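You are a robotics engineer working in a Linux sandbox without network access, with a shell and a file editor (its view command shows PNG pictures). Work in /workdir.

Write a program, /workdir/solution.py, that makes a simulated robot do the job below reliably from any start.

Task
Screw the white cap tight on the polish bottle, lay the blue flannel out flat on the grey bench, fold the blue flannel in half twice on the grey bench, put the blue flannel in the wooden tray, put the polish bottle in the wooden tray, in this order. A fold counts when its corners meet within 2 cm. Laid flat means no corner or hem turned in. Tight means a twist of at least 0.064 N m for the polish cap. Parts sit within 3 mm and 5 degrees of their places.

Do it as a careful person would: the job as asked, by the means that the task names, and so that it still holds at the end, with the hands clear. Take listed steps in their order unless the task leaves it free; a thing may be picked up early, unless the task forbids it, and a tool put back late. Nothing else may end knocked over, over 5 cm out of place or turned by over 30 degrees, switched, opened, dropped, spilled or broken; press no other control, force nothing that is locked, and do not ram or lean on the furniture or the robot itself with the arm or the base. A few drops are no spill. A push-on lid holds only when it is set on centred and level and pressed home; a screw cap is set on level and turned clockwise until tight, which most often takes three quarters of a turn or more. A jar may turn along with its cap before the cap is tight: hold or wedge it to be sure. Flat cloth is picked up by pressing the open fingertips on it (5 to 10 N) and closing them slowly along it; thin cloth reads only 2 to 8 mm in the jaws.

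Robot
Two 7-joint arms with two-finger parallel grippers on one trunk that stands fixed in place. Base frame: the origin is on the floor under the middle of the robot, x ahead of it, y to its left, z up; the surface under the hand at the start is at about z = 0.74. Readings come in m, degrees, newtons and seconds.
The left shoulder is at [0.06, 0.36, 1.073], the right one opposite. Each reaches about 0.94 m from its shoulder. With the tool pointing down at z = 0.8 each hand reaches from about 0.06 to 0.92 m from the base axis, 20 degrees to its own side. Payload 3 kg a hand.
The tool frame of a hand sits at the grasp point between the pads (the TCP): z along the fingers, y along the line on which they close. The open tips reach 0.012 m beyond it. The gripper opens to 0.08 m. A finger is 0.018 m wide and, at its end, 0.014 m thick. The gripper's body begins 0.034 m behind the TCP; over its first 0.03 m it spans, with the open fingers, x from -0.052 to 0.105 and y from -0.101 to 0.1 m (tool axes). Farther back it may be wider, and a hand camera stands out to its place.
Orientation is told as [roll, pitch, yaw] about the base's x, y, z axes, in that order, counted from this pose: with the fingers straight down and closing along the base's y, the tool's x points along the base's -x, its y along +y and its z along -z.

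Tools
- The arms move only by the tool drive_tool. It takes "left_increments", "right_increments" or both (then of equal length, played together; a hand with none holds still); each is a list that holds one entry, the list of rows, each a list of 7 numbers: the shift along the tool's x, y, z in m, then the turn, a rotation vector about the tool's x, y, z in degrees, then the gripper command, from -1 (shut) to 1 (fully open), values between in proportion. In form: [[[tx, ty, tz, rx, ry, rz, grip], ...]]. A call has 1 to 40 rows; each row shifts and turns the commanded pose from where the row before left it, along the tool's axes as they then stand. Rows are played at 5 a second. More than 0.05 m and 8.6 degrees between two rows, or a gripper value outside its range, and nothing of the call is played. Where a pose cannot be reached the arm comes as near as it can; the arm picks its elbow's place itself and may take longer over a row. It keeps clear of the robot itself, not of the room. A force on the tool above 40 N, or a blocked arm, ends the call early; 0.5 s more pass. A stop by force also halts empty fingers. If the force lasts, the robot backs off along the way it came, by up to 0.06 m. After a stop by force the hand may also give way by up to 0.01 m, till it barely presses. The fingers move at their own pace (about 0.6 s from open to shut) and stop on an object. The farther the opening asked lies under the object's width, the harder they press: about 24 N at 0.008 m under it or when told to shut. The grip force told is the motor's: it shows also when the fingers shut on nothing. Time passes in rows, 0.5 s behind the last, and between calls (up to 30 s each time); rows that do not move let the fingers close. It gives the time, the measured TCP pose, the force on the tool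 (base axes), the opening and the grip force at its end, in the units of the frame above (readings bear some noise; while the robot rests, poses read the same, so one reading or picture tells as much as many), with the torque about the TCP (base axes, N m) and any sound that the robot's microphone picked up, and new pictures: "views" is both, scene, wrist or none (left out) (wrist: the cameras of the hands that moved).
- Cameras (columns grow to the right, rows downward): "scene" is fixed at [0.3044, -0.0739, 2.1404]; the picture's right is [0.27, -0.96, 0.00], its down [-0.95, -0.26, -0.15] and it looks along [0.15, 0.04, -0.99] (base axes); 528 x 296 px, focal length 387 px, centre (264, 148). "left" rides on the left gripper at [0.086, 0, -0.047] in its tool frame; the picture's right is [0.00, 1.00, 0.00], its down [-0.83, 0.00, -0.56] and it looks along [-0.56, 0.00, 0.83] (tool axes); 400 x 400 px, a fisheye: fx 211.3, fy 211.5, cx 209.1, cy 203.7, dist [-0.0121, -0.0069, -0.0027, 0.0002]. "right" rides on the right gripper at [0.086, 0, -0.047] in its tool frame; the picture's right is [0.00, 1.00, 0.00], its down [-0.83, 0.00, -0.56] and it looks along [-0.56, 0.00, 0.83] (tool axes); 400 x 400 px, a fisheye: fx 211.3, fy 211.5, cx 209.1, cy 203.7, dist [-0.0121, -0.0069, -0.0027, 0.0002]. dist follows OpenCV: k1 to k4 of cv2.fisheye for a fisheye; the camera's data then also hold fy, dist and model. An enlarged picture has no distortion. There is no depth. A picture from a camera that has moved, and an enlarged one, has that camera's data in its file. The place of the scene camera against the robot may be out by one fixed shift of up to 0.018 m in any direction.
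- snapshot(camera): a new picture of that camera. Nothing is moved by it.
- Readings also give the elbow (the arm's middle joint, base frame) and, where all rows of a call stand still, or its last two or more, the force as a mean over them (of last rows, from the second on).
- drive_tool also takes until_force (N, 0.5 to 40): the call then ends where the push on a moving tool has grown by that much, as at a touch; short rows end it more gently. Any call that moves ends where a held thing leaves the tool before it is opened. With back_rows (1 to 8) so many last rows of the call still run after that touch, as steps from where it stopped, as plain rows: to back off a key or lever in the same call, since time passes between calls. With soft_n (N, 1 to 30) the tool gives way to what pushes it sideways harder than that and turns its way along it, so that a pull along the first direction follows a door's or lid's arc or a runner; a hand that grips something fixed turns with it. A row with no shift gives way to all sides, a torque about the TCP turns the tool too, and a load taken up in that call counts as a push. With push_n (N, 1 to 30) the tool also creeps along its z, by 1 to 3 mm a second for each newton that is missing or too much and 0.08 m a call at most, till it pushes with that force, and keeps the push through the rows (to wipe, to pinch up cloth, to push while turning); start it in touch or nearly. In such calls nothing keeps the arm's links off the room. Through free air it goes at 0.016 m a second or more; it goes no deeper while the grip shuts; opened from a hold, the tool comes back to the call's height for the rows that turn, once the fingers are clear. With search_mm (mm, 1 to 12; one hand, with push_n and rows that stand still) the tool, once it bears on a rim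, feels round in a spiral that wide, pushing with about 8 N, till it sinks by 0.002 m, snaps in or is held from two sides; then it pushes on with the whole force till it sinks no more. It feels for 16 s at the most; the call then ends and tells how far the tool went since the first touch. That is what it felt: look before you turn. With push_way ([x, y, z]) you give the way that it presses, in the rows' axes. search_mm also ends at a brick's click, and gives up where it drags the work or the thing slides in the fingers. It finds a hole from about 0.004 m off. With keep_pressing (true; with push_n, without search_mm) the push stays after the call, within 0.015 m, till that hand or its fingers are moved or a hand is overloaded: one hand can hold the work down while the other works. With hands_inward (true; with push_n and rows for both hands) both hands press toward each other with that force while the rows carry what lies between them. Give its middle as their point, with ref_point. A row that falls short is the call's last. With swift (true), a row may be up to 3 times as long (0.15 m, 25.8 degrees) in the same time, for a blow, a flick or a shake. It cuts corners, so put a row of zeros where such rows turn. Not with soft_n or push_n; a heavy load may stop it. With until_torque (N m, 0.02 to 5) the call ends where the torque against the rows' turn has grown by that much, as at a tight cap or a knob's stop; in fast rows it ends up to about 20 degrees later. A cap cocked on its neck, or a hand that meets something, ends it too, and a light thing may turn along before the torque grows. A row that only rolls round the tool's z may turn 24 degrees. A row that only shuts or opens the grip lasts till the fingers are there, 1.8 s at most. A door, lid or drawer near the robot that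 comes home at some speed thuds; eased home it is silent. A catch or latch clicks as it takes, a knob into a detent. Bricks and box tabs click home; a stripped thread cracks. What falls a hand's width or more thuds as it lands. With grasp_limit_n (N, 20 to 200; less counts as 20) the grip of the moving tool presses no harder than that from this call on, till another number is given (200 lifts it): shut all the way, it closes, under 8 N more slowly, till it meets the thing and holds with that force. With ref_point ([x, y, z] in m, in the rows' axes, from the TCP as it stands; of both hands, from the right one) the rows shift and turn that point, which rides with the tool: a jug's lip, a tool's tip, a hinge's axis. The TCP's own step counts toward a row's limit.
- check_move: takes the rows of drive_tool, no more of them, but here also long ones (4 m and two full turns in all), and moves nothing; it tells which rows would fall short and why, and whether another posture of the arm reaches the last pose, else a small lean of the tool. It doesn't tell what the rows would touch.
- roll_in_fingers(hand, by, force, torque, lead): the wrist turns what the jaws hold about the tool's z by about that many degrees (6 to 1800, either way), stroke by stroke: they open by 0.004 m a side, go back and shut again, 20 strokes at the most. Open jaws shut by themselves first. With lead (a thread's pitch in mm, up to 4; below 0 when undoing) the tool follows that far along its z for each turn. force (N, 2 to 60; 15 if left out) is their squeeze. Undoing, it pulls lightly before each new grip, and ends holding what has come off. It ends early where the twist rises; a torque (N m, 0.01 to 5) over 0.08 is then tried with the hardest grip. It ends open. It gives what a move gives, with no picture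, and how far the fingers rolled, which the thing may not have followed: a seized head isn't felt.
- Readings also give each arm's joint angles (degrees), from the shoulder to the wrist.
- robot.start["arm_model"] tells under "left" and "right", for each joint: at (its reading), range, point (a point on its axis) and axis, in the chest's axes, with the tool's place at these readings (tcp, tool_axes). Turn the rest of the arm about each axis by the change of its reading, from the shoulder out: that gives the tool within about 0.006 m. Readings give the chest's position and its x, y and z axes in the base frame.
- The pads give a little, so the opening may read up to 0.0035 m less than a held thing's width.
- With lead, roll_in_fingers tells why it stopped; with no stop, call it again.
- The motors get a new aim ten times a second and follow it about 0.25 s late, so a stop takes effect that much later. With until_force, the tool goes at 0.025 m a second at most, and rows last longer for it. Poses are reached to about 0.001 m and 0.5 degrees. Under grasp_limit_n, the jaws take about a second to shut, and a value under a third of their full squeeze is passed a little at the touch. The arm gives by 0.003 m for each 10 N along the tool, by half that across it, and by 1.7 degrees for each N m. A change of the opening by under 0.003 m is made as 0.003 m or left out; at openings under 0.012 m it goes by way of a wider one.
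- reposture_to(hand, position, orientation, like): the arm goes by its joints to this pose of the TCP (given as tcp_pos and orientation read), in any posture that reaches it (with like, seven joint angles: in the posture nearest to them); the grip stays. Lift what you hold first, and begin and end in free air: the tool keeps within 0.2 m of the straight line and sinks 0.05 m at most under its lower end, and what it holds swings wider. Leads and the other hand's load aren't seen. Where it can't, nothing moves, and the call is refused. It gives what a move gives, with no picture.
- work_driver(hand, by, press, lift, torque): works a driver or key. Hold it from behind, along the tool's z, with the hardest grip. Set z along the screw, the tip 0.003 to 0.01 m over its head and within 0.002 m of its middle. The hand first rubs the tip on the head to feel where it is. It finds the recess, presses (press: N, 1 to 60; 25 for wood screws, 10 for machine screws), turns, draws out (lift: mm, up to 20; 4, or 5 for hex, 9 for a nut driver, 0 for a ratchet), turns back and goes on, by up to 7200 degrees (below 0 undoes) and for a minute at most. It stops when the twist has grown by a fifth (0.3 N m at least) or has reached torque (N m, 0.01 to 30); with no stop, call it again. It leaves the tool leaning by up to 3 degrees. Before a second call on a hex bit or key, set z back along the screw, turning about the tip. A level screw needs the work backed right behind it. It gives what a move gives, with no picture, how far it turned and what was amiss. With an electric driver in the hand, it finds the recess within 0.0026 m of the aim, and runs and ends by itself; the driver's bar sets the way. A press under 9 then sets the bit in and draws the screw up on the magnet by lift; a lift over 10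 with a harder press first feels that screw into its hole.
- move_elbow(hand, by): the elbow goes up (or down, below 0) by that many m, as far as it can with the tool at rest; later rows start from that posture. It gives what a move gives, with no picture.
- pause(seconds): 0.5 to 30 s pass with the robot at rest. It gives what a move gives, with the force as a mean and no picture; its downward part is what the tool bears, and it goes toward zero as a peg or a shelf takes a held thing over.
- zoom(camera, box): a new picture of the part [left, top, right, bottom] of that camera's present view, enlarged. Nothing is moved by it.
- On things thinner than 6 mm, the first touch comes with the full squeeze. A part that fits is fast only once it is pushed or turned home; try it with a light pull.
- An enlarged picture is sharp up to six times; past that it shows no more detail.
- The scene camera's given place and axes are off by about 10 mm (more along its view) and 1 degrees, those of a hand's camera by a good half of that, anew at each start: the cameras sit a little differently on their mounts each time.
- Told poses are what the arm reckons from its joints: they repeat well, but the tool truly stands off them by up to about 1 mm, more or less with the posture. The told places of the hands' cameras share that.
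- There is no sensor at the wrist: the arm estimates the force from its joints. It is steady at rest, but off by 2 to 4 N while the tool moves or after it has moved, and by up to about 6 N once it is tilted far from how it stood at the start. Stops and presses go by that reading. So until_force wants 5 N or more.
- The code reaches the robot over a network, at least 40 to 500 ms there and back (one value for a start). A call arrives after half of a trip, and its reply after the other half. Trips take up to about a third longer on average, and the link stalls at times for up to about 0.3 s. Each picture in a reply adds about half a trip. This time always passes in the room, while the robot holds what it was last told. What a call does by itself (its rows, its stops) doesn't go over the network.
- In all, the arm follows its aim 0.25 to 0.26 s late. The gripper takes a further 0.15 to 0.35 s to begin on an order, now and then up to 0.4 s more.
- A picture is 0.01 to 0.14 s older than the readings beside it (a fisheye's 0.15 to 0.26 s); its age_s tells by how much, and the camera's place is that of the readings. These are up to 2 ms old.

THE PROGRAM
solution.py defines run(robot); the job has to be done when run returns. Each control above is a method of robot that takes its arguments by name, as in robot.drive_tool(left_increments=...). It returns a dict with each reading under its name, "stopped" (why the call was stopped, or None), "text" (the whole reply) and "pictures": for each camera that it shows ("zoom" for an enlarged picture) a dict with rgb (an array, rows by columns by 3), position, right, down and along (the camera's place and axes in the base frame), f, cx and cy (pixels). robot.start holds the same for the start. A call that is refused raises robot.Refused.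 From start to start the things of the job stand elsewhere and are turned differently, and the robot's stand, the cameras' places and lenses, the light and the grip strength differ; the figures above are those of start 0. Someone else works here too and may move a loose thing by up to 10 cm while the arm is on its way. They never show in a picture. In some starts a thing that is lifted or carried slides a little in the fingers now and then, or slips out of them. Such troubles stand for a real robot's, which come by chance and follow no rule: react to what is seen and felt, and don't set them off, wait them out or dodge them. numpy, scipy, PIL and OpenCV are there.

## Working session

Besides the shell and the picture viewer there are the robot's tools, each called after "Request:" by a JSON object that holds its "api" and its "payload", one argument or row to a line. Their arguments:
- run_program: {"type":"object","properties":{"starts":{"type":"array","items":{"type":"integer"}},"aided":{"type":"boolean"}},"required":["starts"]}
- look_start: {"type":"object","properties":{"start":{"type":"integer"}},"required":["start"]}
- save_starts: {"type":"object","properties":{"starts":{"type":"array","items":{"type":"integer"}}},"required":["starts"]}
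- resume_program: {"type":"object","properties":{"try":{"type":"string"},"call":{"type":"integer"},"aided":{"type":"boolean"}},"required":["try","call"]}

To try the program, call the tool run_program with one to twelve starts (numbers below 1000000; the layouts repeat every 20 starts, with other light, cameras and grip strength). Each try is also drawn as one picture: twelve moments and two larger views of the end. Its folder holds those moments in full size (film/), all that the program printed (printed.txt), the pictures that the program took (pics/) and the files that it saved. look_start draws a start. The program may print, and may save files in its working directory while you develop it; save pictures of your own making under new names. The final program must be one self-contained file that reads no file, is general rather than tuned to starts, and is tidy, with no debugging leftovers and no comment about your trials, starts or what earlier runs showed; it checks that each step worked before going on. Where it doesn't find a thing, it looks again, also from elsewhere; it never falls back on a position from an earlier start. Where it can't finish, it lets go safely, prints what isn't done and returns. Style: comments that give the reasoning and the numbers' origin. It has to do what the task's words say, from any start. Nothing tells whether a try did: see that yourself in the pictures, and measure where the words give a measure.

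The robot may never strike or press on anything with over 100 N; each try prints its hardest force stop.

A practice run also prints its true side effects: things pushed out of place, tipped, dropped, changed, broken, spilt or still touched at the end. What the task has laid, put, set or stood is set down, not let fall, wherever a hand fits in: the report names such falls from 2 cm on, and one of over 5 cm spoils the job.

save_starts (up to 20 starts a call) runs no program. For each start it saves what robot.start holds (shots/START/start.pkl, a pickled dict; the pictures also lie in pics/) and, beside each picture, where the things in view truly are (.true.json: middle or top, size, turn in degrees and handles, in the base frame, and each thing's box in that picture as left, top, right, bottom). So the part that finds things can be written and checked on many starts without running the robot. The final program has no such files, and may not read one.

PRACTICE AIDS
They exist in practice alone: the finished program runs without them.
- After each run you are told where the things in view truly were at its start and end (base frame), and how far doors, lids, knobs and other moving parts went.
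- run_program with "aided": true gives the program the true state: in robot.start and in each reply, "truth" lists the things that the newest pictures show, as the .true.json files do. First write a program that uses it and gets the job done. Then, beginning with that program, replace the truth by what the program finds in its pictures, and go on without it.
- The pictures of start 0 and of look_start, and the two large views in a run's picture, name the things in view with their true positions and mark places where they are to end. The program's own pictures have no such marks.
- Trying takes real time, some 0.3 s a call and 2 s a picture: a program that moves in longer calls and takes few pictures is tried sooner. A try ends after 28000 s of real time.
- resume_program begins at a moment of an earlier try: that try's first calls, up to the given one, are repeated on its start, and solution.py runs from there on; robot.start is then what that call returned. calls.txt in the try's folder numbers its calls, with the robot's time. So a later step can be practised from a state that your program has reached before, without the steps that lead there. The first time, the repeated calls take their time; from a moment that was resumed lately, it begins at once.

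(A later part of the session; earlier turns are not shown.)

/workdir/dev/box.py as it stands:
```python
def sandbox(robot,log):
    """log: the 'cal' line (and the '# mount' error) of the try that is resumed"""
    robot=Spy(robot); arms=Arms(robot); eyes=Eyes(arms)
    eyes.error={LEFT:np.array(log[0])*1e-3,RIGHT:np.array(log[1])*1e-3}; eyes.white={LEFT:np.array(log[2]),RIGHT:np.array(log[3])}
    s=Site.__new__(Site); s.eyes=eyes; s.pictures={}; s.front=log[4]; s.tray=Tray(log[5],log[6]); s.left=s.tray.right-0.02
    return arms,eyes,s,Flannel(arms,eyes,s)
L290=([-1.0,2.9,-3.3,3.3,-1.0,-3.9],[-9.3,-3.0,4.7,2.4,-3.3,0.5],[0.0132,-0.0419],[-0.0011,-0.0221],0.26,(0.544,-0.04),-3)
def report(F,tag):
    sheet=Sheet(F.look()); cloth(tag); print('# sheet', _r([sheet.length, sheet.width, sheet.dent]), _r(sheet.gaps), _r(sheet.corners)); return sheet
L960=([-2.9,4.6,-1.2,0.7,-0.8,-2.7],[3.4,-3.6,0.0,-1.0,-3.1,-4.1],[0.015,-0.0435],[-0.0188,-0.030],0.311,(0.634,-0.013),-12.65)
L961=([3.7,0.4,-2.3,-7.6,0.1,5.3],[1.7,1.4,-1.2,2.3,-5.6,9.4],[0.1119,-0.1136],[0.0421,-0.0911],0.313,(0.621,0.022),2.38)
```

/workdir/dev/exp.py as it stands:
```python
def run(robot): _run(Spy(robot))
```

```bash
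cd /workdir; python3 dev/st.py '05[5-9]*' 'touch|shut|scoop|swept|tray|lift|down' 'variant' | cut -c1-110;  python3 dev/st.py '06[34]*' '.' 'variant' | cut -c1-110; python3 dev/st.py '076*' 'slid|scoop|down' 'transfer' | cut -c1-100 | grep -v "^  [0-9F]"
```

```text
== 056_start290
 scoop   0.24 top52 z34,39,52,17 (3,-13) (10,-14) (4,-15) at (536,-225) MAX 38 w4.6
 down    0.24 top50 z32,36,50,15 (0,-8) (7,-10) (1,-11) at (551,29) MAX 36 w4.6
 tray    0.25 top45 z13,16,27,6 (2,16) (15,16) (10,12) at (552,25) MAX 26 w49.9
== 058_start290
  # variant (0.046, 5, 0, 0.812, 1)
 touch   0.27 top21 z3,11,12,1 (4,-5) (1,-12) (1,-6) at (586,-346) MAX 15 w45.5
 scoop   0.22 top63 z3,14,10,1 (4,-4) (0,-9) (6,16) at (588,-331) MAX 26 w3.2
 down    0.23 top57 z9,18,15,6 (4,-2) (2,-2) (18,31) at (598,-126) MAX 36 w3.2
 tray    0.27 top27 z9,19,15,6 (5,-2) (2,-2) (18,30) at (598,-125) MAX 36 w36.2
== 059_start290
  # variant (0.07, 3, 0, 0.812, 1)
 touch   0.26 top21 z3,11,12,1 (4,-5) (1,-12) (1,-6) at (586,-346) MAX 15 w69.6
 scoop   0.22 top53 z3,13,11,1 (4,-4) (0,-8) (-2,2) at (586,-325) MAX 14 w6.7
 down    0.22 top50 z9,19,18,6 (4,-1) (1,-1) (3,12) at (592,-131) MAX 17 w6.7
 tray    0.25 top33 z9,19,18,6 (5,-1) (2,-1) (4,11) at (591,-128) MAX 16 w35.7
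== 055_start290
 scoop   0.22 top50 z3,13,11,1 (4,-4) (-1,-8) (-4,1) at (587,-359) MAX 14 w3.8
 down    0.23 top48 z13,21,18,6 (3,1) (-1,4) (0,15) at (594,-135) MAX 19 w4.3
 tray    0.26 top33 z12,21,18,6 (4,2) (0,5) (1,17) at (594,-132) MAX 20 w35.4
== 057_start290
  # variant (0.036, 5, 0, 0.812, 1)
 touch   0.27 top21 z3,11,11,1 (4,-5) (1,-12) (1,-6) at (586,-346) MAX 15 w36.2
 scoop   0.24 top39 z3,12,12,1 (4,-5) (1,-11) (-1,-2) at (585,-331) MAX 15 w7.0
 down    0.25 top36 z8,18,18,6 (3,-3) (-1,-7) (0,6) at (583,-125) MAX 13 w7.2
 tray    0.26 top29 z8,18,17,6 (4,-2) (-1,-7) (1,6) at (583,-122) MAX 13 w36.2
== 064_start290
 fold2   0.26 top21 z3,11,11,1 (4,-5) (1,-12) (1,-6) at (586,-346) MAX 15 w79.5
  # variant (0.065, 0.015, 8)
 touch   0.26 top20 z3,11,11,1 (4,-4) (1,-11) (1,-5) at (586,-346) MAX 14 w64.4
 shut    0.24 top34 z5,14,12,1 (3,-3) (-2,-4) (-6,6) at (588,-351) MAX 14 w7.2
 scoop   0.23 top44 z5,14,11,1 (3,-3) (-2,-3) (-7,7) at (588,-349) MAX 15 w7.0
 half    0.21 top79 z12,18,11,1 (9,20) (5,22) (2,34) at (579,-260) MAX 35 w7.0
 down    0.22 top53 z21,24,17,53 (18,18) (15,20) (13,31) at (575,-163) MAX 49 w7.2
 open    0.23 top51 z17,22,16,51 (21,14) (19,17) (19,29) at (575,-155) MAX 49 w64.7
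 tray    0.24 top51 z17,22,16,51 (21,13) (19,16) (19,28) at (575,-154) MAX 48 w64.4
== 063_start290
 fold2   0.26 top21 z3,11,11,1 (4,-5) (1,-12) (1,-6) at (586,-346) MAX 15 w79.5
  # variant (0.045, 0.015, 8)
 touch   0.27 top20 z3,11,11,1 (4,-4) (1,-12) (1,-5) at (586,-346) MAX 15 w44.4
 shut    0.26 top25 z3,14,11,1 (4,-4) (0,-10) (-10,3) at (588,-354) MAX 17 w2.0
 scoop   0.25 top37 z3,13,11,1 (4,-5) (0,-11) (-10,4) at (588,-353) MAX 18 w2.0
 half    0.25 top75 z3,13,13,1 (4,-4) (-1,-9) (4,48) at (577,-280) MAX 57 w2.0
 down    0.25 top52 z48,52,16,43 (4,6) (-3,19) (8,34) at (571,-164) MAX 44 w2.0
 open    0.25 top47 z46,47,15,43 (4,7) (-2,21) (10,28) at (571,-158) MAX 40 w45.5
 tray    0.25 top47 z46,47,15,43 (4,7) (-2,21) (10,28) at (571,-158) MAX 40 w45.5
== 076_start980
== 076_start981
 slid    0.26 top15 z4,10,13,1 (8,-7) (2,-4) (2,1) at (682,-279) MAX 13 w80.1
  # transfer right [0.0, -0.003]
 scoop   0.25 top31 z3,12,13,1 (8,-7) (2,-4) (1,8) at (683,-278) MAX 19 w1.8
 down    0.26 top37 z8,18,24,6 (7,-3) (1,1) (8,32) at (672,-68) MAX 38 w1.8
== 076_start982
== 076_start983
 slid    0.26 top15 z3,12,13,1 (4,-7) (-2,-4) (-1,4) at (788,-204) MAX 15 w79.6
  # transfer right [0.0, -0.003]
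 slid    0.26 top19 z3,12,13,1 (3,-7) (-3,-3) (-2,5) at (788,-202) MAX 16
  # transfer right [0.0, -0.002]
 scoop   0.25 top28 z3,13,13,1 (4,-7) (-2,-3) (-2,6) at (788,-206) MAX 17 w1.6
 down    0.27 top29 z8,23,16,6 (4,-3) (-3,2) (8,27) at (782,14) MAX 31 w1.6
== 076_start984
 slid    0.26 top16 z3,13,12,1 (1,-5) (-6,0) (-6,4) at (693,-323) MAX 14 w79.9
  # transfer right [0.0, -0.002]
 scoop   0.25 top34 z3,13,12,1 (2,-5) (-5,0) (-5,7) at (693,-325) MAX 16 w2.6
 down    0.26 top32 z8,23,16,6 (2,-3) (-6,4) (2,17) at (670,-113) MAX 21 w2.6
== 076_start985
 slid    0.27 top24 z7,24,18,1 (2,-11) (-15,0) (-2,6) at (689,-152) MAX 27 w79.8
  # transfer right [0.0, -0.002]
 scoop   0.25 top41 z7,24,18,1 (2,-10) (-16,1) (-3,8) at (688,-150) MAX 28 w1.8
== 076_start986
== 076_start987
 slid    0.27 top16 z5,6,15,1 (5,-6) (-7,-6) (-3,-1) at (826,-272) MAX 14 w79.8
  # transfer right [0.001, -0.003]
 slid    0.27 top18 z5,8,16,1 (5,-6) (-7,-6) (-4,3) at (845,-281) MAX 16 w80.0
  # transfer right [0.001, -0.002]
 scoop   0.25 top32 z6,7,13,1 (5,-6) (-8,-6) (-5,3) at (846,-283) MAX 15 w2.0
 slid    0.2 top30 z1,1,1,5 (8,0) (-2,-3) (-1,-34) at (808,-162) MAX 35 w80.0
  # transfer right [0.001, -0.006]
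 scoop   0.19 top41 z1,1,1,13 (30,-2) (21,-6) (30,-37) at (779,-162) MAX 49 w2.0
 slid    0.31 top42 z1,4,1,10 (202,-2) (209,74) (199,31) at (648,-240) MAX 221 w80.0
  # transfer right [0.001, -0.004]
 scoop   0.3 top44 z1,3,1,13 (202,4) (205,76) (197,32) at (649,-240) MAX 218 w4.0
== 076_start988
 slid    0.26 top16 z3,10,12,1 (2,-5) (-3,-3) (-3,3) at (682,-40) MAX 13 w80.0
  # transfer left [0.0, -0.003]
 scoop   0.25 top37 z5,13,14,1 (2,-5) (-3,-2) (-4,15) at (683,-42) MAX 22 w2.1
 down    0.26 top40 z9,17,19,6 (1,-2) (-5,2) (2,33) at (663,168) MAX 36 w2.1
== 076_start989
 slid    0.28 top20 z3,15,20,1 (4,-5) (2,1) (1,5) at (766,-279) MAX 19 w80.0
  # transfer right [-0.0, -0.0]
 scoop   0.26 top26 z3,16,14,1 (3,-5) (2,3) (0,15) at (768,-279) MAX 23 w2.0
 down    0.26 top27 z8,21,24,6 (3,-2) (3,7) (19,45) at (759,-73) MAX 52 w2.0
== 076_start990
 slid    0.26 top22 z7,8,14,1 (4,-7) (-9,-6) (3,5) at (581,-350) MAX 17 w79.9
  # transfer right [-0.0, -0.001]
 slid    0.26 top22 z7,8,14,1 (5,-7) (-8,-6) (4,6) at (581,-349) MAX 18
  # transfer right [-0.0, -0.002]
 slid    0.26 top22 z8,9,15,1 (5,-7) (-8,-5) (4,6) at (581,-348) MAX 17
  # transfer right [-0.0, -0.001]
 scoop   0.25 top32 z10,12,10,1 (4,-7) (-8,-4) (3,12) at (582,-352) MAX 19 w2.2
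 down    0.27 top38 z15,15,15,6 (4,-4) (-8,1) (6,29) at (578,-139) MAX 33 w2.2
== 076_start991
```

```bash
cd /workdir; wc -l src/*.py dev/exp.py dev/hook.py dev/box.py; cat src/a_motion.py
```

```text
  206 src/a_motion.py
  396 src/b_vision.py
   96 src/c_eyes.py
  573 src/d_cloth.py
  338 src/e_bottle.py
   29 src/f_job.py
    1 dev/exp.py
   39 dev/hook.py
   11 dev/box.py
 1689 total
import cv2
import numpy as np
from scipy.ndimage import gaussian_filter1d
from scipy.optimize import least_squares
from scipy.spatial.transform import Rotation

LEFT, RIGHT = HANDS = ("left", "right")
SIDE = {LEFT: 1, RIGHT: -1}
OTHER = {LEFT: RIGHT, RIGHT: LEFT}
SHOULDER = {h: np.array([0.06, 0.36 * SIDE[h], 1.073]) for h in HANDS}
BENCH = 0.74            # height of the bench top
TIPS = 0.012            # the fingertips reach this far beyond the TCP
CLEAR = 0.88            # TCP height at which the tips pass over all loose things
PARK = {LEFT: (0.36, 0.62), RIGHT: (0.38, -0.68)}       # where a hand is out of the other's way


class Failed(Exception):
    """A step could not be done; the text says which."""


class Blocked(Failed):
    """A move ended early."""


# ---------------------------------------------------------------- geometry

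def unit(v):
    return np.asarray(v, float) / np.linalg.norm(v)


def bearing(v):
    return float(np.degrees(np.arctan2(v[1], v[0])))


def heading(angle):
    return np.array([np.cos(np.radians(angle)), np.sin(np.radians(angle))])


def leftward(v):
    return np.array([-v[1], v[0]])


def wrap(angle):
    return (angle + 180) % 360 - 180


def pose(xy, z, yaw, lean=(0, 0)):
    """A hand's pose: TCP, yaw (not wrapped, so it tells the way the wrist is wound) and
    lean (level direction in which the fingers point, times their angle from straight down)."""
    return np.array([xy[0], xy[1], z, yaw, lean[0], lean[1]], float)


def moved(q, by=(0, 0), up=0.0, z=None, yaw=None, lean=None):
    return pose(q[:2] + by, q[2] + up if z is None else z,
                q[3] if yaw is None else yaw, q[4:] if lean is None else lean)


def tool_axes(q):
    turn = (Rotation.from_rotvec([q[5], -q[4], 0], degrees=True)
            * Rotation.from_euler("z", q[3], degrees=True))
    return turn.as_matrix() @ np.diag([-1.0, 1.0, -1.0])


def outward(hand, xy):
    return unit(np.asarray(xy)[:2] - SHOULDER[hand][:2])


def yaw_fits(hand, xy, yaw, margin=12):
    """The last joint turns from -209 to 119 degrees, counted from the arm's direction."""
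    return -209 + margin <= SIDE[hand] * (yaw - bearing(outward(hand, xy))) <= 119 - margin


def stretch(hand, q):
    """From the shoulder to the wrist's middle, which by the arm model lies 0.21 m behind
    the TCP and 0.088 m beside the tool's axis."""
    axis = tool_axes(q)[:, 2]
    arm = q[:3] - 0.21 * axis - SHOULDER[hand]
    along = arm @ axis
    return np.hypot(along, np.linalg.norm(arm - along * axis) - 0.088)


def in_reach(hand, q, spare=0.008):
    """The elbow's range lets the wrist be 0.213 to 0.719 m from the shoulder."""
    return 0.213 + 2 * spare <= stretch(hand, q) <= 0.719 - spare


def reaching(hand, q, most=45, way=None):
    """The pose, leaned just so far that the arm reaches it; None if `most` degrees won't do."""
    if way is None:
        way = outward(hand, q) * (1 if stretch(hand, q) > 0.4 else -1)
    for angle in range(most + 1):
        leaned = moved(q, lean=q[4:] + angle * way)
        if in_reach(hand, leaned):
            return leaned
    return None


def kept_over(q, height):
    """The pose, raised so far that the gripper's body and camera stay above this height."""
    corners = np.array([[x, y, z] for x, side, z in ((-0.052, 0.03, -0.034), (-0.032, 0.1, -0.034),
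                                                     (0.032, 0.1, -0.034), (0.11, 0.02, -0.04))
                        for y in (-side, side)])
    return moved(q, z=max(q[2], height - (corners @ tool_axes(q)[2]).min()))


def handier(*places):
    """The hand with the most reach to spare at these places on the bench."""
    return max(HANDS, key=lambda h: min(0.253 - abs(stretch(h, pose(xy, 0.8, 0)) - 0.466) for xy in places))


def fitting_yaw(hand, xy, yaw, near):
    """The yaw, give or take whole turns, that the wrist can take and that is nearest to `near`."""
    fits = [y for y in wrap(yaw) + np.array([-360, 0, 360]) if yaw_fits(hand, xy, y)]
    return min(fits, key=lambda y: abs(y - near), default=None)


# ---------------------------------------------------------------- motion

class Arms:
    """Drives the hands through way points: a pose, (pose, opening) or (None, opening).
    A pose that is too far or too near for the arm is leaned into its reach."""

    def __init__(self, robot):
        self.robot = robot
        self.pose, self.width = {}, {}
        self.note(robot.start)
        self.opening = {h: 0.0 if robot.start[h + "_grasp_force"] > 3 else min(0.08, self.width[h])
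                        for h in HANDS}

    def note(self, reply):
        self.reply = reply
        for hand in HANDS:
            if hand + "_tcp_pos" not in reply:
                continue
            tcp = np.array(reply[hand + "_tcp_pos"])
            turn = Rotation.from_euler("xyz", reply[hand + "_orientation"], degrees=True)
            fingers = turn.apply([0, 0, -1.0])
            level = max(np.hypot(*fingers[:2]), 1e-9)
            lean = fingers[:2] / level * np.degrees(np.arctan2(level, -fingers[2]))
            upright = Rotation.from_rotvec([lean[1], -lean[0], 0], degrees=True).inv() * turn
            wound = bearing(outward(hand, tcp)) + SIDE[hand] * reply[hand + "_joint angles"][6]
            yaw = wound + wrap(upright.as_rotvec(degrees=True)[2] - wound)
            self.pose[hand] = pose(tcp, tcp[2], yaw, lean)
            self.width[hand] = reply[hand + "_width"]
        return reply

    def rows(self, paths, step, turn):
        here = {h: self.pose[h] for h in paths}
        opening = dict(self.opening)
        rows = {h: [] for h in paths}
        for k in range(max(map(len, paths.values()))):
            way = {}
            for hand, path in paths.items():
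                point = path[min(k, len(path) - 1)]
                goal, width = point if isinstance(point, tuple) else (point, None)
                leaned = None if goal is None else reaching(hand, goal)
                way[hand] = np.zeros(6) if goal is None else (goal if leaned is None else leaned) - here[hand]
                opening[hand] = opening[hand] if width is None else width
            count = int(np.ceil(max(1, *(max(np.linalg.norm(w[:3]) / step, np.linalg.norm(w[3:]) / turn)
                                         for w in way.values()))))
            for hand in paths:
                for _ in range(count):
                    axes = tool_axes(here[hand])
                    here[hand] = here[hand] + way[hand] / count
                    spin = Rotation.from_matrix(axes.T @ tool_axes(here[hand])).as_rotvec(degrees=True)
                    shift = axes.T @ way[hand][:3] / count
                    rows[hand].append([float(v) for v in (*shift, *spin, opening[hand] / 0.04 - 1)])
        return rows

    def can(self, paths):
        """Whether the arms reach the whole way without meeting each other or the trunk."""
        rows = self.rows(paths, 0.1, 20)
        reply = self.robot.check_move(**{h + "_increments": [r[:40]] for h, r in rows.items()})
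        return "short" not in reply["text"]

    def go(self, paths, step=0.045, turn=7.5, look=False, **options):
        """True if the way was gone to its end."""
        rows = self.rows(paths, step, turn)
        if look:
            # still rows let the arm settle, as the picture is up to 0.26 s older than the readings
            rows = {h: r + [[0.0] * 6 + r[-1][6:]] * 3 for h, r in rows.items()}
        count = len(next(iter(rows.values())))
        for first in range(0, count, 40):
            part = {h + "_increments": [r[first:first + 40]] for h, r in rows.items()}
            if look and first + 40 >= count:
                part["views"] = "wrist"
            try:
                reply = self.note(self.robot.drive_tool(**part, **options))
            except self.robot.Refused as refusal:
                raise Blocked(f"a move was refused: {refusal}")
            for hand in paths:
                self.opening[hand] = (rows[hand][first:first + 40][-1][6] + 1) * 0.04
            if reply["stopped"] or "out of reach" in reply["text"]:
                return False
        return True

    def must(self, paths, **options):
        if not self.go(paths, **options):
            raise Blocked(self.reply["stopped"] or "a pose was out of reach")

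    def park(self, hand):
        here = self.pose[hand]
        yaw = here[3] if yaw_fits(hand, PARK[hand], here[3], 25) else 0
        if np.linalg.norm(here[:2] - PARK[hand]) > 0.02:
            up = moved(here, (0, 0.02 * SIDE[hand]), z=max(here[2], CLEAR + 0.05))
            self.must({hand: [up, pose(PARK[hand], 1.0, yaw)]}, turn=8.4)
```

```bash
cd /workdir; sed -n 1,420p src/d_cloth.py
```

```text
# ---------------------------------------------------------------- the flannel

SHORT, LONG = 0.314, 0.392      # the flannel's sides
INSET = 0.029                   # from a corner's tip to the middle of a pinch: both fingertips lie on the cloth
SPAN = 0.034                    # opening for that pinch
HELD = 0.0015                   # two plies read 0.002 or more, empty jaws 0.001 or less


class Hold:
    """A pinched corner: `twist` is the hand's yaw less the bearing of the corner's bisector."""

    def __init__(self, twist, span):
        self.twist, self.span = twist, span


class Flannel:
    def __init__(self, arms, eyes, site):
        self.arms, self.eyes, self.site = arms, eyes, site
        self.middle, self.radius = np.array([site.front + 0.23, site.left - 0.2]), 0.2

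    def look(self, yaw=None, aside=0.0, hand=RIGHT):
        """The flannel's outline, seen from above."""
        for _ in range(4):
            self.picture = picture = self.eyes.survey(hand, self.middle, self.radius, yaw, aside)
            white = self.eyes.white[hand]
            rough = flannel_outline(Plan([picture], self.middle, 0.4, grain=0.002), white)
            if rough is None:
                raise Failed("the flannel is not to be seen")
            middle, radius = cv2.minEnclosingCircle(rough.astype("f4"))
            whole = open_view(picture, on_bench(middle + (rough - middle) * 1.06)).all()
            self.middle, self.radius = np.array(middle), radius + 0.02
            if whole:
                break
        sharp = self.eyes.enlarged(hand, picture, self.middle, self.radius)
        self.plan = Plan([picture, sharp], self.middle, self.radius + 0.02)
        outline = flannel_outline(self.plan, white)
        keep('look', self.plan.rgb.astype('u1'), self.plan.origin, outline)  # DEV
        return outline

    def close_look(self, hand, xy, z=BENCH + 0.002):
        """The outline round a place in the hand's present picture."""
        plan = Plan([self.eyes.picture(hand)], xy, 0.1, z)
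        outline = flannel_outline(plan, self.eyes.white[hand])
        keep('near', plan.rgb.astype('u1'), plan.origin, outline)  # DEV
        if outline is None:
            raise Failed("the flannel is not where it was")
        return outline

    def corner_near(self, hand, tip, within=0.06):
        near = [c for c in holds_on(self.close_look(hand, tip), tip) if np.linalg.norm(c.tip - tip) < within]
        return min(near, key=lambda c: c.flaw + np.linalg.norm(c.tip - tip) / 0.015, default=None)

    def press(self, hand, q, lowest=BENCH + TIPS - 0.004):
        """Sets the fingertips down on what lies under pose q."""
        arms = self.arms
        start = max(q[2], lowest + 0.014)
        arms.must({hand: [moved(q, z=start + 0.02), moved(q, z=start)]})
        arms.go({hand: [moved(q, z=lowest)]}, step=0.002, until_force=5)

    def stroke(self, hand, by, opening, push):
        """Opens or shuts the jaws slowly while the tips press on the cloth and the hand moves `by`."""
        here, before = self.arms.pose[hand], self.arms.opening[hand]
        count = max(4, int(abs(opening - before) / 0.004))
        path = [(moved(here, by * k / count), before + (opening - before) * k / count) for k in range(count + 1)]
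        return self.arms.go({hand: [None] + path}, push_n=push)

    def pinch(self, hand, tip, way, twist, inset=INSET, span=SPAN):
        """Pinches up the cloth at a corner. The hand moves inward by half the opening as it
        shuts, so that the rest of the cloth stays where it is. True if the jaws hold it."""
        arms = self.arms
        q = pose(tip + inset * way, 0.76, twist + bearing(way))
        q[3] = arms.pose[hand][3] + wrap(q[3] - arms.pose[hand][3])
        arms.must({hand: [(moved(q, z=0.82), span)]})
        self.press(hand, q)
        self.stroke(hand, way * span / 2, 0.0, 7)
        return arms.go({hand: [moved(arms.pose[hand], up=0.025)]}) and arms.width[hand] > HELD

    def way_over(self, hand, corner, twist):
        yaw = min((bearing(corner.way) + twist + k for k in (-360, 0, 360)),
                  key=lambda y: abs(SIDE[hand] * (y - bearing(outward(hand, corner.tip))) + 45))
        above = pose(corner.tip + INSET * corner.way, HOVER, yaw)
        here = self.arms.pose[hand]
        return [(moved(here, z=max(here[2], HOVER)), SPAN), moved(above, z=max(HOVER, min(here[2], 0.95))), above]

    def take(self, hand, corner, twists):
        """Tries to pinch a corner with each hand yaw in turn, looking closely before each try."""
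        for twist in twists:
            path = self.way_over(hand, corner, twist)
            if not self.arms.can({hand: path}):
                continue
            self.arms.must({hand: path}, look=True)
            corner = self.corner_near(hand, corner.tip)
            if corner is None:
                return None
            print('take', hand, twist, _r(corner.tip), _r(corner.way), corner.flaw); cloth()  # DEV
            if self.pinch(hand, corner.tip, corner.way, twist):
                return Hold(twist, SPAN)
        return None

    def unpinch(self, hand, way, span):
        """Sets a pinch down and undoes it: the opening fingertips spread the cloth out again."""
        arms = self.arms
        # coming down inward turns the dangling tip outward, so that it isn't tucked under
        here = moved(arms.pose[hand], way * 0.02, z=BENCH + TIPS + 0.004)
        arms.must({hand: [here]}, step=0.005)
        arms.go({hand: [moved(here, z=BENCH + TIPS - 0.004)]}, step=0.002, until_force=5)
        self.stroke(hand, -way * (span / 2 + 0.026), span, 5)
        arms.must({hand: [moved(arms.pose[hand], up=0.04)]})

    def check_held(self):
        if min(self.arms.width.values()) < HELD:
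            raise Failed("the flannel is not in both hands")

    def let_go(self):
        """Lowers whatever part of the flannel is still held onto the middle of its place, and opens."""
        arms, site = self.arms, self.site
        holding = [h for h in HANDS if arms.opening[h] < 0.002 and arms.width[h] > HELD]
        empty = [h for h in HANDS if h not in holding and arms.pose[h][2] < 0.95]
        if empty:
            arms.go({h: [(moved(arms.pose[h], (0, 0.02 * SIDE[h]), up=0.04), 0.04)] for h in empty})
        if len(holding) == 1:
            arms.park(OTHER[holding[0]])
        if any(arms.pose[h][2] > 0.8 for h in holding):
            middle = np.mean([arms.pose[h][:2] for h in holding], 0)
            by = np.array([site.front + 0.2, site.left - 0.15]) - middle
            by *= next((k for k in (1, 0.75, 0.5, 0.25) if all(
                reaching(h, moved(arms.pose[h], k * by, z=0.79, lean=(0, 0)), 25) is not None for h in holding)), 0)
            arms.go({h: [moved(arms.pose[h], 0.6 * by), moved(arms.pose[h], by, z=0.79)] for h in holding}, step=0.03)
            self.middle, self.radius = middle + by, 0.3
        if holding:
            arms.go({h: [(None, 0.04)] * 3 + [moved(arms.pose[h], z=CLEAR)] for h in holding})

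    def push_aside(self):
        """Slides the heap away from the tray, to lay bare what its edge covers."""
        sheet = Sheet(self.look())
        self.slide(sheet, np.array([sheet.middle[0], max(sheet.middle[1] - 0.08, self.site.left - 0.32)]), 0)

    def choose_pair(self, outline, tried):
        """Two places with a short hem between them, for the left and the right hand."""
        holds = holds_on(outline, SHOULDER[LEFT][:2])
        if area(outline) > 0.7 * SHORT * LONG:
            sheet = Sheet(outline)
            return [min(holds, key=lambda c: np.linalg.norm(c.tip - sheet.corners[k])) for k in (0, 3)]

        def cost(pair):
            a, b = pair
            chord, askew = np.linalg.norm(a.tip - b.tip), abs(wrap(bearing(b.tip - a.tip) + 90))
            between = (a.index - b.index) % len(outline) * 0.001
            # one free hem runs straight and is about as long as the short side
            hem = min(behind + 8 * (1 - chord / length) + max(0, 0.26 - length, length - 0.33) / 0.05
                      for length, behind in ((between, 0), (len(outline) * 0.001 - between, 2)))
            failed = sum(np.linalg.norm(c.tip - tip) < 0.02 for c in pair for tip in tried)
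            return (a.flaw + b.flaw + askew / 90 + hem + np.linalg.norm(a.tip - SHOULDER[LEFT][:2]) / 0.05
                    + 2 * failed + 100 * (askew > 115) + 1000 * max(0, 0.15 - chord))

        return min(((a, b) for a in holds for b in holds if a.index != b.index), key=cost)

    def bring_near(self, corner):
        """The right hand drags a corner to where the left one reaches it."""
        site = self.site
        hold = self.take(RIGHT, corner, (90, 0, 90))
        if hold:
            here = self.arms.pose[RIGHT]
            goal = np.array([site.front + 0.09, site.left - 0.04])
            goal = here[:2] + unit(goal - here[:2]) * min(np.linalg.norm(goal - here[:2]),
                                                          np.linalg.norm(here[:2] - SHOULDER[LEFT][:2]) - 0.72)
            self.arms.must({RIGHT: [moved(here, z=0.79), pose(goal, 0.79, here[3])]}, step=0.03)
            self.unpinch(RIGHT, heading(here[3] - hold.twist), hold.span)

    def hang_and_lay(self, a, b):
        arms, site = self.arms, self.site
        holds = {RIGHT: self.take(RIGHT, b, (0, -90, 0))}
        if not holds[RIGHT]:
            return
        here = arms.pose[RIGHT]
        twists = (-90, 0, -90) if holds[RIGHT].twist == 0 else (0, -90, 0)
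        aside = unit(unit(b.tip - a.tip) + [0, -1.5])
        for shift in (0, 0.04, 0.04, 0.04):
            here = moved(here, shift * aside)
            arms.must({RIGHT: [moved(here, z=0.80, lean=-30 * aside)]}, step=0.025)
            path = self.way_over(LEFT, a, twists[0])
            if arms.can({LEFT: path + [moved(path[-1], 0.03 * a.way, z=0.76)]}):
                break
        holds[LEFT] = self.take(LEFT, a, twists)
        if not holds[LEFT]:
            self.arms.park(LEFT)
            arms.must({RIGHT: [moved(here, z=0.78)]})
            self.unpinch(RIGHT, heading(here[3] - holds[RIGHT].twist), SPAN)
            return
        # Up and round until the hands stand side by side, leaning apart so that the arms keep clear.
        start = {h: arms.pose[h] for h in HANDS}
        middle, gap = (start[LEFT] + start[RIGHT])[:2] / 2, (start[LEFT] - start[RIGHT])[:2]
        yaw = {h: -135 * SIDE[h] + holds[h].twist for h in HANDS}
        hang = np.array([max(site.front - 0.02, 0.25), site.left - SHORT / 2])
        paths = {h: [] for h in HANDS}
        for share, z, lean in [(0, 0.82, 15), (0.15, 0.95, 22), (0.55, 1.08, 22), (1, 1.13, 10)]:
            across = heading(bearing(gap) + min(1, 1.6 * share) * wrap(90 - bearing(gap)))
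            apart = np.linalg.norm(gap) + share * max(0, 0.23 - np.linalg.norm(gap))
            for h in HANDS:
                paths[h].append(pose(middle + share * (hang - middle) + SIDE[h] * across * apart / 2, z,
                                     start[h][3] + share * (yaw[h] - start[h][3]),
                                     -SIDE[h] * unit(across + [0, 1.5]) * (lean if share or h == LEFT else 28)))
        arms.must(paths, step=0.035)
        arms.go({RIGHT: [moved(arms.pose[RIGHT], (0, arms.pose[LEFT][1] - 0.37 - arms.pose[RIGHT][1]))]},
                step=0.004, until_force=6)
        self.check_held()
        apart = arms.pose[LEFT][1] - arms.pose[RIGHT][1] - 0.004
        depth = LONG if apart < 0.295 else SHORT
        print('apart', apart, arms.width)  # DEV
        y = {LEFT: site.left - 0.035, RIGHT: site.left - 0.035 - apart}
        end = site.front + 0.02 + depth - 0.035
        while reaching(LEFT, pose((end + 0.015, y[LEFT]), 0.755, 0), 17) is None:
            end -= 0.005
        x = hang[0]
        way = [(x, BENCH + depth - 0.03), (x, BENCH + depth - 0.14), (x + 0.08, BENCH + depth - 0.21),
               (end - 0.04, 0.788), (end, 0.777)]
        # close to the trunk the fingers point back, or the elbows would have to fold too far
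        paths = {h: [pose((x, y[h]), z, yaw[h], (-np.clip((0.35 - x) * 220, 0, 22), 0)) for x, z in way]
                 for h in HANDS}
        lean = reaching(LEFT, pose((end + 0.015, y[LEFT]), 0.755, 0), 17)[4:]
        paths[LEFT][-2:] = [moved(q, lean=lean) for q in paths[LEFT][-2:]]
        arms.must(paths, step=0.03)
        for hand in HANDS:
            self.unpinch(hand, heading(-135 * SIDE[hand]), holds[hand].span)
        self.middle, self.radius = np.array([end - depth / 2 + 0.03, (y[LEFT] + y[RIGHT]) / 2]), 0.27

    def rub(self, hand, start, end):
        """Drags the top ply from one place to another under the shut fingertips."""
        arms = self.arms
        yaw = fitting_yaw(hand, start, bearing(outward(hand, start)), 0)
        leans = [reaching(hand, pose(xy, BENCH + TIPS, yaw), 25) for xy in (start, end)]
        if any(lean is None for lean in leans):
            raise Failed("a corner of the flannel is out of reach")
        q = pose(start, 0.768, yaw, max((r[4:] for r in leans), key=np.linalg.norm))
        arms.must({hand: [(moved(arms.pose[hand], z=max(arms.pose[hand][2], CLEAR)), 0.0), moved(q, z=CLEAR)]})
        self.press(hand, q)
        arms.go({hand: [None, moved(arms.pose[hand], end - start)]}, step=0.005, push_n=5)
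        arms.must({hand: [moved(arms.pose[hand], z=HOVER)]}, look=True)

    def draw_out(self, sheet):
        """Pulls out a wrinkle by the corner that lies farthest short of its place."""
        sides = np.roll(sheet.corners, -1, 0) - sheet.corners
        missing = np.maximum([SHORT, LONG, SHORT, LONG] - np.linalg.norm(sides, axis=1), 0)
        stretched = sides * (missing / np.linalg.norm(sides, axis=1))[:, None]
        out = np.array([unit(corner - sheet.middle) for corner in sheet.corners])
        pulls = np.roll(stretched, 1, 0) - stretched + sheet.gaps[:, None] * out
        k = np.argmax(np.linalg.norm(pulls, axis=1) * [0.5, 0.5, 1, 1])
        start = sheet.corners[k] - (0.016 + sheet.gaps[k]) * out[k]
        self.rub(RIGHT, start, start + 1.2 * pulls[k])

    def draw_on(self, sheet, by):
        """Slides the flannel farther onto the bench under the open fingertips, at its far hem."""
        arms = self.arms
        start = sheet.corners[2:].mean(0) - 0.022 * sheet.ahead
        q = pose(start, 0.768, 0)
        lean = reaching(RIGHT, moved(q, (by, 0), z=BENCH + TIPS), way=np.array([1.0, 0]))[4:]
        arms.must({RIGHT: [(moved(q, z=CLEAR, lean=lean), 0.08)]}, turn=8.4)
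        self.press(RIGHT, moved(q, lean=lean))
        arms.go({RIGHT: [None, moved(arms.pose[RIGHT], (by, 0))]}, step=0.008, push_n=7)
        arms.must({RIGHT: [moved(arms.pose[RIGHT], z=HOVER)]})

    def spread(self, tries=16):
        """Lays the flannel flat with its long sides pointing away. Returns it as a Sheet."""
        mended, tried, laid = 0, [], False
        for _ in range(tries):
            outline = self.look()
            cloth('look')  # DEV
            sheet = Sheet(outline)
            print('# sheet', _r([sheet.length, sheet.width, sheet.dent]), _r(sheet.gaps), _r(sheet.points, 0), _r(sheet.corners))  # DEV
            # a corner that has only slid inward keeps its point; one that is turned in is cut off straight
            tucked = np.any((sheet.gaps > 0.011) & (sheet.points > 148)) or sheet.gaps.max() > 0.03
            slack = np.array([LONG - sheet.length, SHORT - sheet.width])
            whole = not tucked and -0.012 < slack.min() and slack.max() < 0.035 and sheet.dent < 0.015
            overhangs = sheet.corners[:2, 0].min() < self.site.front + 0.012
            short_of = self.site.front + 0.015 + LONG - sheet.corners[2:, 0].min()
            try:
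                if laid and overhangs and short_of > 0.008 and abs(slack[1]) < 0.02 and sheet.length > 0.17:
                    laid = False
                    self.draw_on(sheet, short_of + 0.005)
                elif whole and slack.max() < 0.01 and sheet.dent < 0.01 and sheet.gaps.max() < (0.018 if mended else 0.014):
                    return sheet
                elif whole and mended < 2:
                    mended += 1
                    self.draw_out(sheet)
                else:
                    a, b = self.choose_pair(outline, tried)
                    mended, laid = 0, in_reach(LEFT, pose(a.tip + (INSET + SPAN / 2) * a.way, 0.752, 0))
                    if laid:
                        tried += [a.tip, b.tip]
                        self.hang_and_lay(a, b)
                    else:
                        self.bring_near(a)
            except Failed as trouble:
                print('# trouble', trouble)  # DEV
                self.let_go()
        raise Failed("the flannel is not laid flat")

    # ------------------------------------------------------------ folding

    def measure(self, sheet):
        """Two more looks, one from beside the last and one turned round, tell how the camera
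        is tilted and turned on its mount, and so the corners' places to about a millimetre."""
        yaw = self.arms.pose[RIGHT][3]
        views = [(self.picture, sheet.corners)]
        to_body = np.sign(heading(yaw + 90) @ (SHOULDER[RIGHT][:2] + [0.45, 0] - sheet.middle))
        turned = yaw + 180 * np.sign(bearing(outward(RIGHT, sheet.middle)) + 45 - yaw)
        for yaw, aside in ((yaw, 0.17 * to_body), (turned, 0)):
            corners = Sheet(self.look(yaw, aside)).corners
            views.append((self.picture, corners))
        error, corners, misfit = fit_mount(self.eyes.pads[RIGHT], views)
        C = cloth('flat')[:, :2]; C = C[np.argsort([(bearing(p - C.mean(0)) - 90) % 360 for p in C])]  # DEV
        keep('views', self.eyes.pads[RIGHT], views)  # DEV
        print('# mount', _r(1000 * error, 1), round(misfit, 1), _r(1000 * (corners - C), 0))  # DEV
        self.eyes.error[RIGHT] = error
        sheet.place(corners)

    def carry(self, stages, step):
        """Takes both hands through the stages, and checks that they still hold the flannel."""
        paths = {h: [reaching(h, stage[h]) for stage in stages] for h in HANDS}
        if any(q is None for path in paths.values() for q in path):
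            raise Failed("the fold is out of reach")
        self.arms.must({h: [kept_over(q, 0.004 + (RIM if h == LEFT else BENCH)) for q in path]
                        for h, path in paths.items()}, step=step, turn=6, look=True)
        cloth('carry')  # DEV
        self.check_held()

    def gather(self, grasp, span):
        """Sets the hands' fingertips down, and shuts them slowly while they press on the cloth."""
        arms = self.arms
        arms.must({h: [(moved(grasp[h], up=0.04), span), moved(grasp[h], up=0.013)] for h in grasp})
        for hand in grasp:
            arms.go({hand: [moved(grasp[hand], up=-0.004)]}, step=0.002, until_force=5)
        for _ in range(3):
            before = min(arms.opening[h] for h in grasp)
            shutting = [(None, width) for width in np.linspace(before, 0, 2 + int(before / 0.005))]
            if arms.go({h: [None] + shutting + [None] * 2 for h in grasp}, push_n=7):
                break
        cloth('swept')  # DEV

    def fold_once(self, sheet):
        """Pinches up the middle line at both hems, lifts it till the halves hang together, and
        draws them onto the bench over its front edge, which combs both plies taut."""
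        arms, site = self.arms, self.site
        near_left, near_right, far_right, far_left = sheet.corners
        ends = {LEFT: near_left + unit(far_left - near_left) * LONG / 2,
                RIGHT: near_right + unit(far_right - near_right) * LONG / 2}
        left = unit(ends[LEFT] - ends[RIGHT])
        grasp = {h: pose(ends[h] - SIDE[h] * left * 0.016, BENCH + TIPS, bearing(left) - 180 * (h == LEFT))
                 for h in HANDS}
        grasp[LEFT] = reaching(LEFT, grasp[LEFT], 21, -left)
        if grasp[LEFT] is None:
            raise Failed("the flannel lies out of the left hand's reach")
        arms.must({h: [(moved(grasp[h], z=0.95), 0.052), moved(grasp[h], z=0.80)] for h in HANDS}, turn=8.4)
        self.gather(grasp, 0.052)
        start = dict(arms.pose)
        apart = np.linalg.norm((start[LEFT] - start[RIGHT])[:2])
        y = {LEFT: site.left - 0.03, RIGHT: site.left - 0.03 - apart}
        top, hang, end = BENCH + LONG / 2 + 0.03, max(site.front - 0.025, 0.24), site.front + LONG / 2 + 0.01
        self.carry([{h: moved(start[h], z=0.775) for h in HANDS}], 0.025)
        self.carry([{h: moved(start[h], z=top) for h in HANDS}]
                   + [{h: pose((x, y[h]), z, -90 * SIDE[h]) for h in HANDS} for x, z in [
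            (start[LEFT][0], top), ((start[LEFT][0] + hang) / 2, top), (hang, top), (hang, V['zhang']),
            (site.front + 0.02, V['zedge']), (site.front + 0.08, V['zdrag']), (end, V['zdrag'])]], 0.02)
        arms.must({h: [(None, 0.03)] * 3 + [moved(arms.pose[h], z=CLEAR)] for h in HANDS})
        self.middle, self.radius = np.array([end - LONG / 4, y[LEFT] - apart / 2]), 0.21

    def slide(self, sheet, middle, turn):
        """Slides and turns the folded flannel under the open fingertips: the plies grip each
        other better than the bench, so they move as one."""
        arms, site = self.arms, self.site
        # the fingertips stand apart along the longer side, with the wrist in the middle of its range
        easiest = bearing(outward(RIGHT, sheet.middle)) + 45 - turn / 2
        yaw = easiest + wrap(2 * (bearing(sheet.ahead) + 90 * (sheet.length > sheet.width) - easiest)) / 2
        if not (yaw_fits(RIGHT, sheet.middle, yaw) and yaw_fits(RIGHT, middle, yaw + turn)):
            yaw = easiest
        q = pose(sheet.middle, 0.77, yaw)
        arms.must({RIGHT: [(moved(arms.pose[RIGHT], z=max(arms.pose[RIGHT][2], CLEAR)), 0.08), moved(q, z=CLEAR)]}, turn=8.4)
        self.press(RIGHT, q)
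        here = arms.pose[RIGHT]
        # it turns where its corners stay clear of the tray and on the bench
        radius = np.hypot(sheet.length, sheet.width) / 2
        free = np.array([max(here[0], site.front + radius), min(here[1], site.left - radius)])
        path = [pose(free, here[2], yaw), pose(free, here[2], yaw + turn)] if abs(turn) > 20 else []
        arms.go({RIGHT: [None] + path + [pose(middle, here[2], yaw + turn)]}, step=0.01, turn=5, push_n=4)
        arms.must({RIGHT: [moved(arms.pose[RIGHT], z=CLEAR)]})
        self.middle = middle

    def square_corner(self, hand, guess, a, b):
        """Where two edges meet in the hand's picture; a and b point inward along them."""
        outline = self.close_look(hand, guess, BENCH + 0.003)
        near = outline[np.linalg.norm(outline - guess, axis=1) < 0.09]
        if len(near) == 0:
            raise Failed("a corner of the flannel is not to be seen")
        inside = near[(near @ (a + b)).argmin()] + 0.03 * (a + b)
        return edge_along(outline, inside, -a) + edge_along(outline, inside, -b) - inside

    def fold_again(self, sheet):
        """Sweeps up the near end of both plies and lays it on the far end. `spine` is the hand
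        on the side of the first fold; it leans aside, as the hands are only 0.14 m apart."""
        arms, spine, ahead, left = self.arms, self.spine, sheet.ahead, sheet.left
        corners, targets = dict(zip(HANDS, sheet.corners[:2])), dict(zip(HANDS, sheet.corners[:1:-1]))
        span, over = V['span'], V['over']
        inset = {h: V['sinset'] if h == spine else V['inset'] for h in HANDS}

        def at(hand, xy, z, pitch=0):
            return pose(xy, z, bearing(left) - 180 * (hand == LEFT), -SIDE[hand] * lean[hand] * left + pitch * ahead)

        def over_corner(hand, z):
            return at(hand, corners[hand] + (over + span / 2) * ahead - SIDE[hand] * inset[hand] * left, z, V['tilt'])

        # the least lean at which the arms keep clear of each other with 0.006 m to spare
        for on_fold, on_hems in ((14, 0), (18, 0), (21, 0), (21, 5), (21, 10), (21, 15), (21, 20)):
            lean = {spine: on_fold if spine == RIGHT else 14, OTHER[spine]: on_hems}
            way = [(0, 0.05, 0.93), (0, -0.003, 0.84), (0, -0.003, 0.755), (0.1, -0.003, 0.85), (0.17, -0.003, 0.77)]
            if arms.can({h: [moved(over_corner(h, z), x * ahead + SIDE[h] * y * left) for x, y, z in way] for h in HANDS}):
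                break
        print('# lean', lean)  # DEV
        for hand in (RIGHT, LEFT):
```

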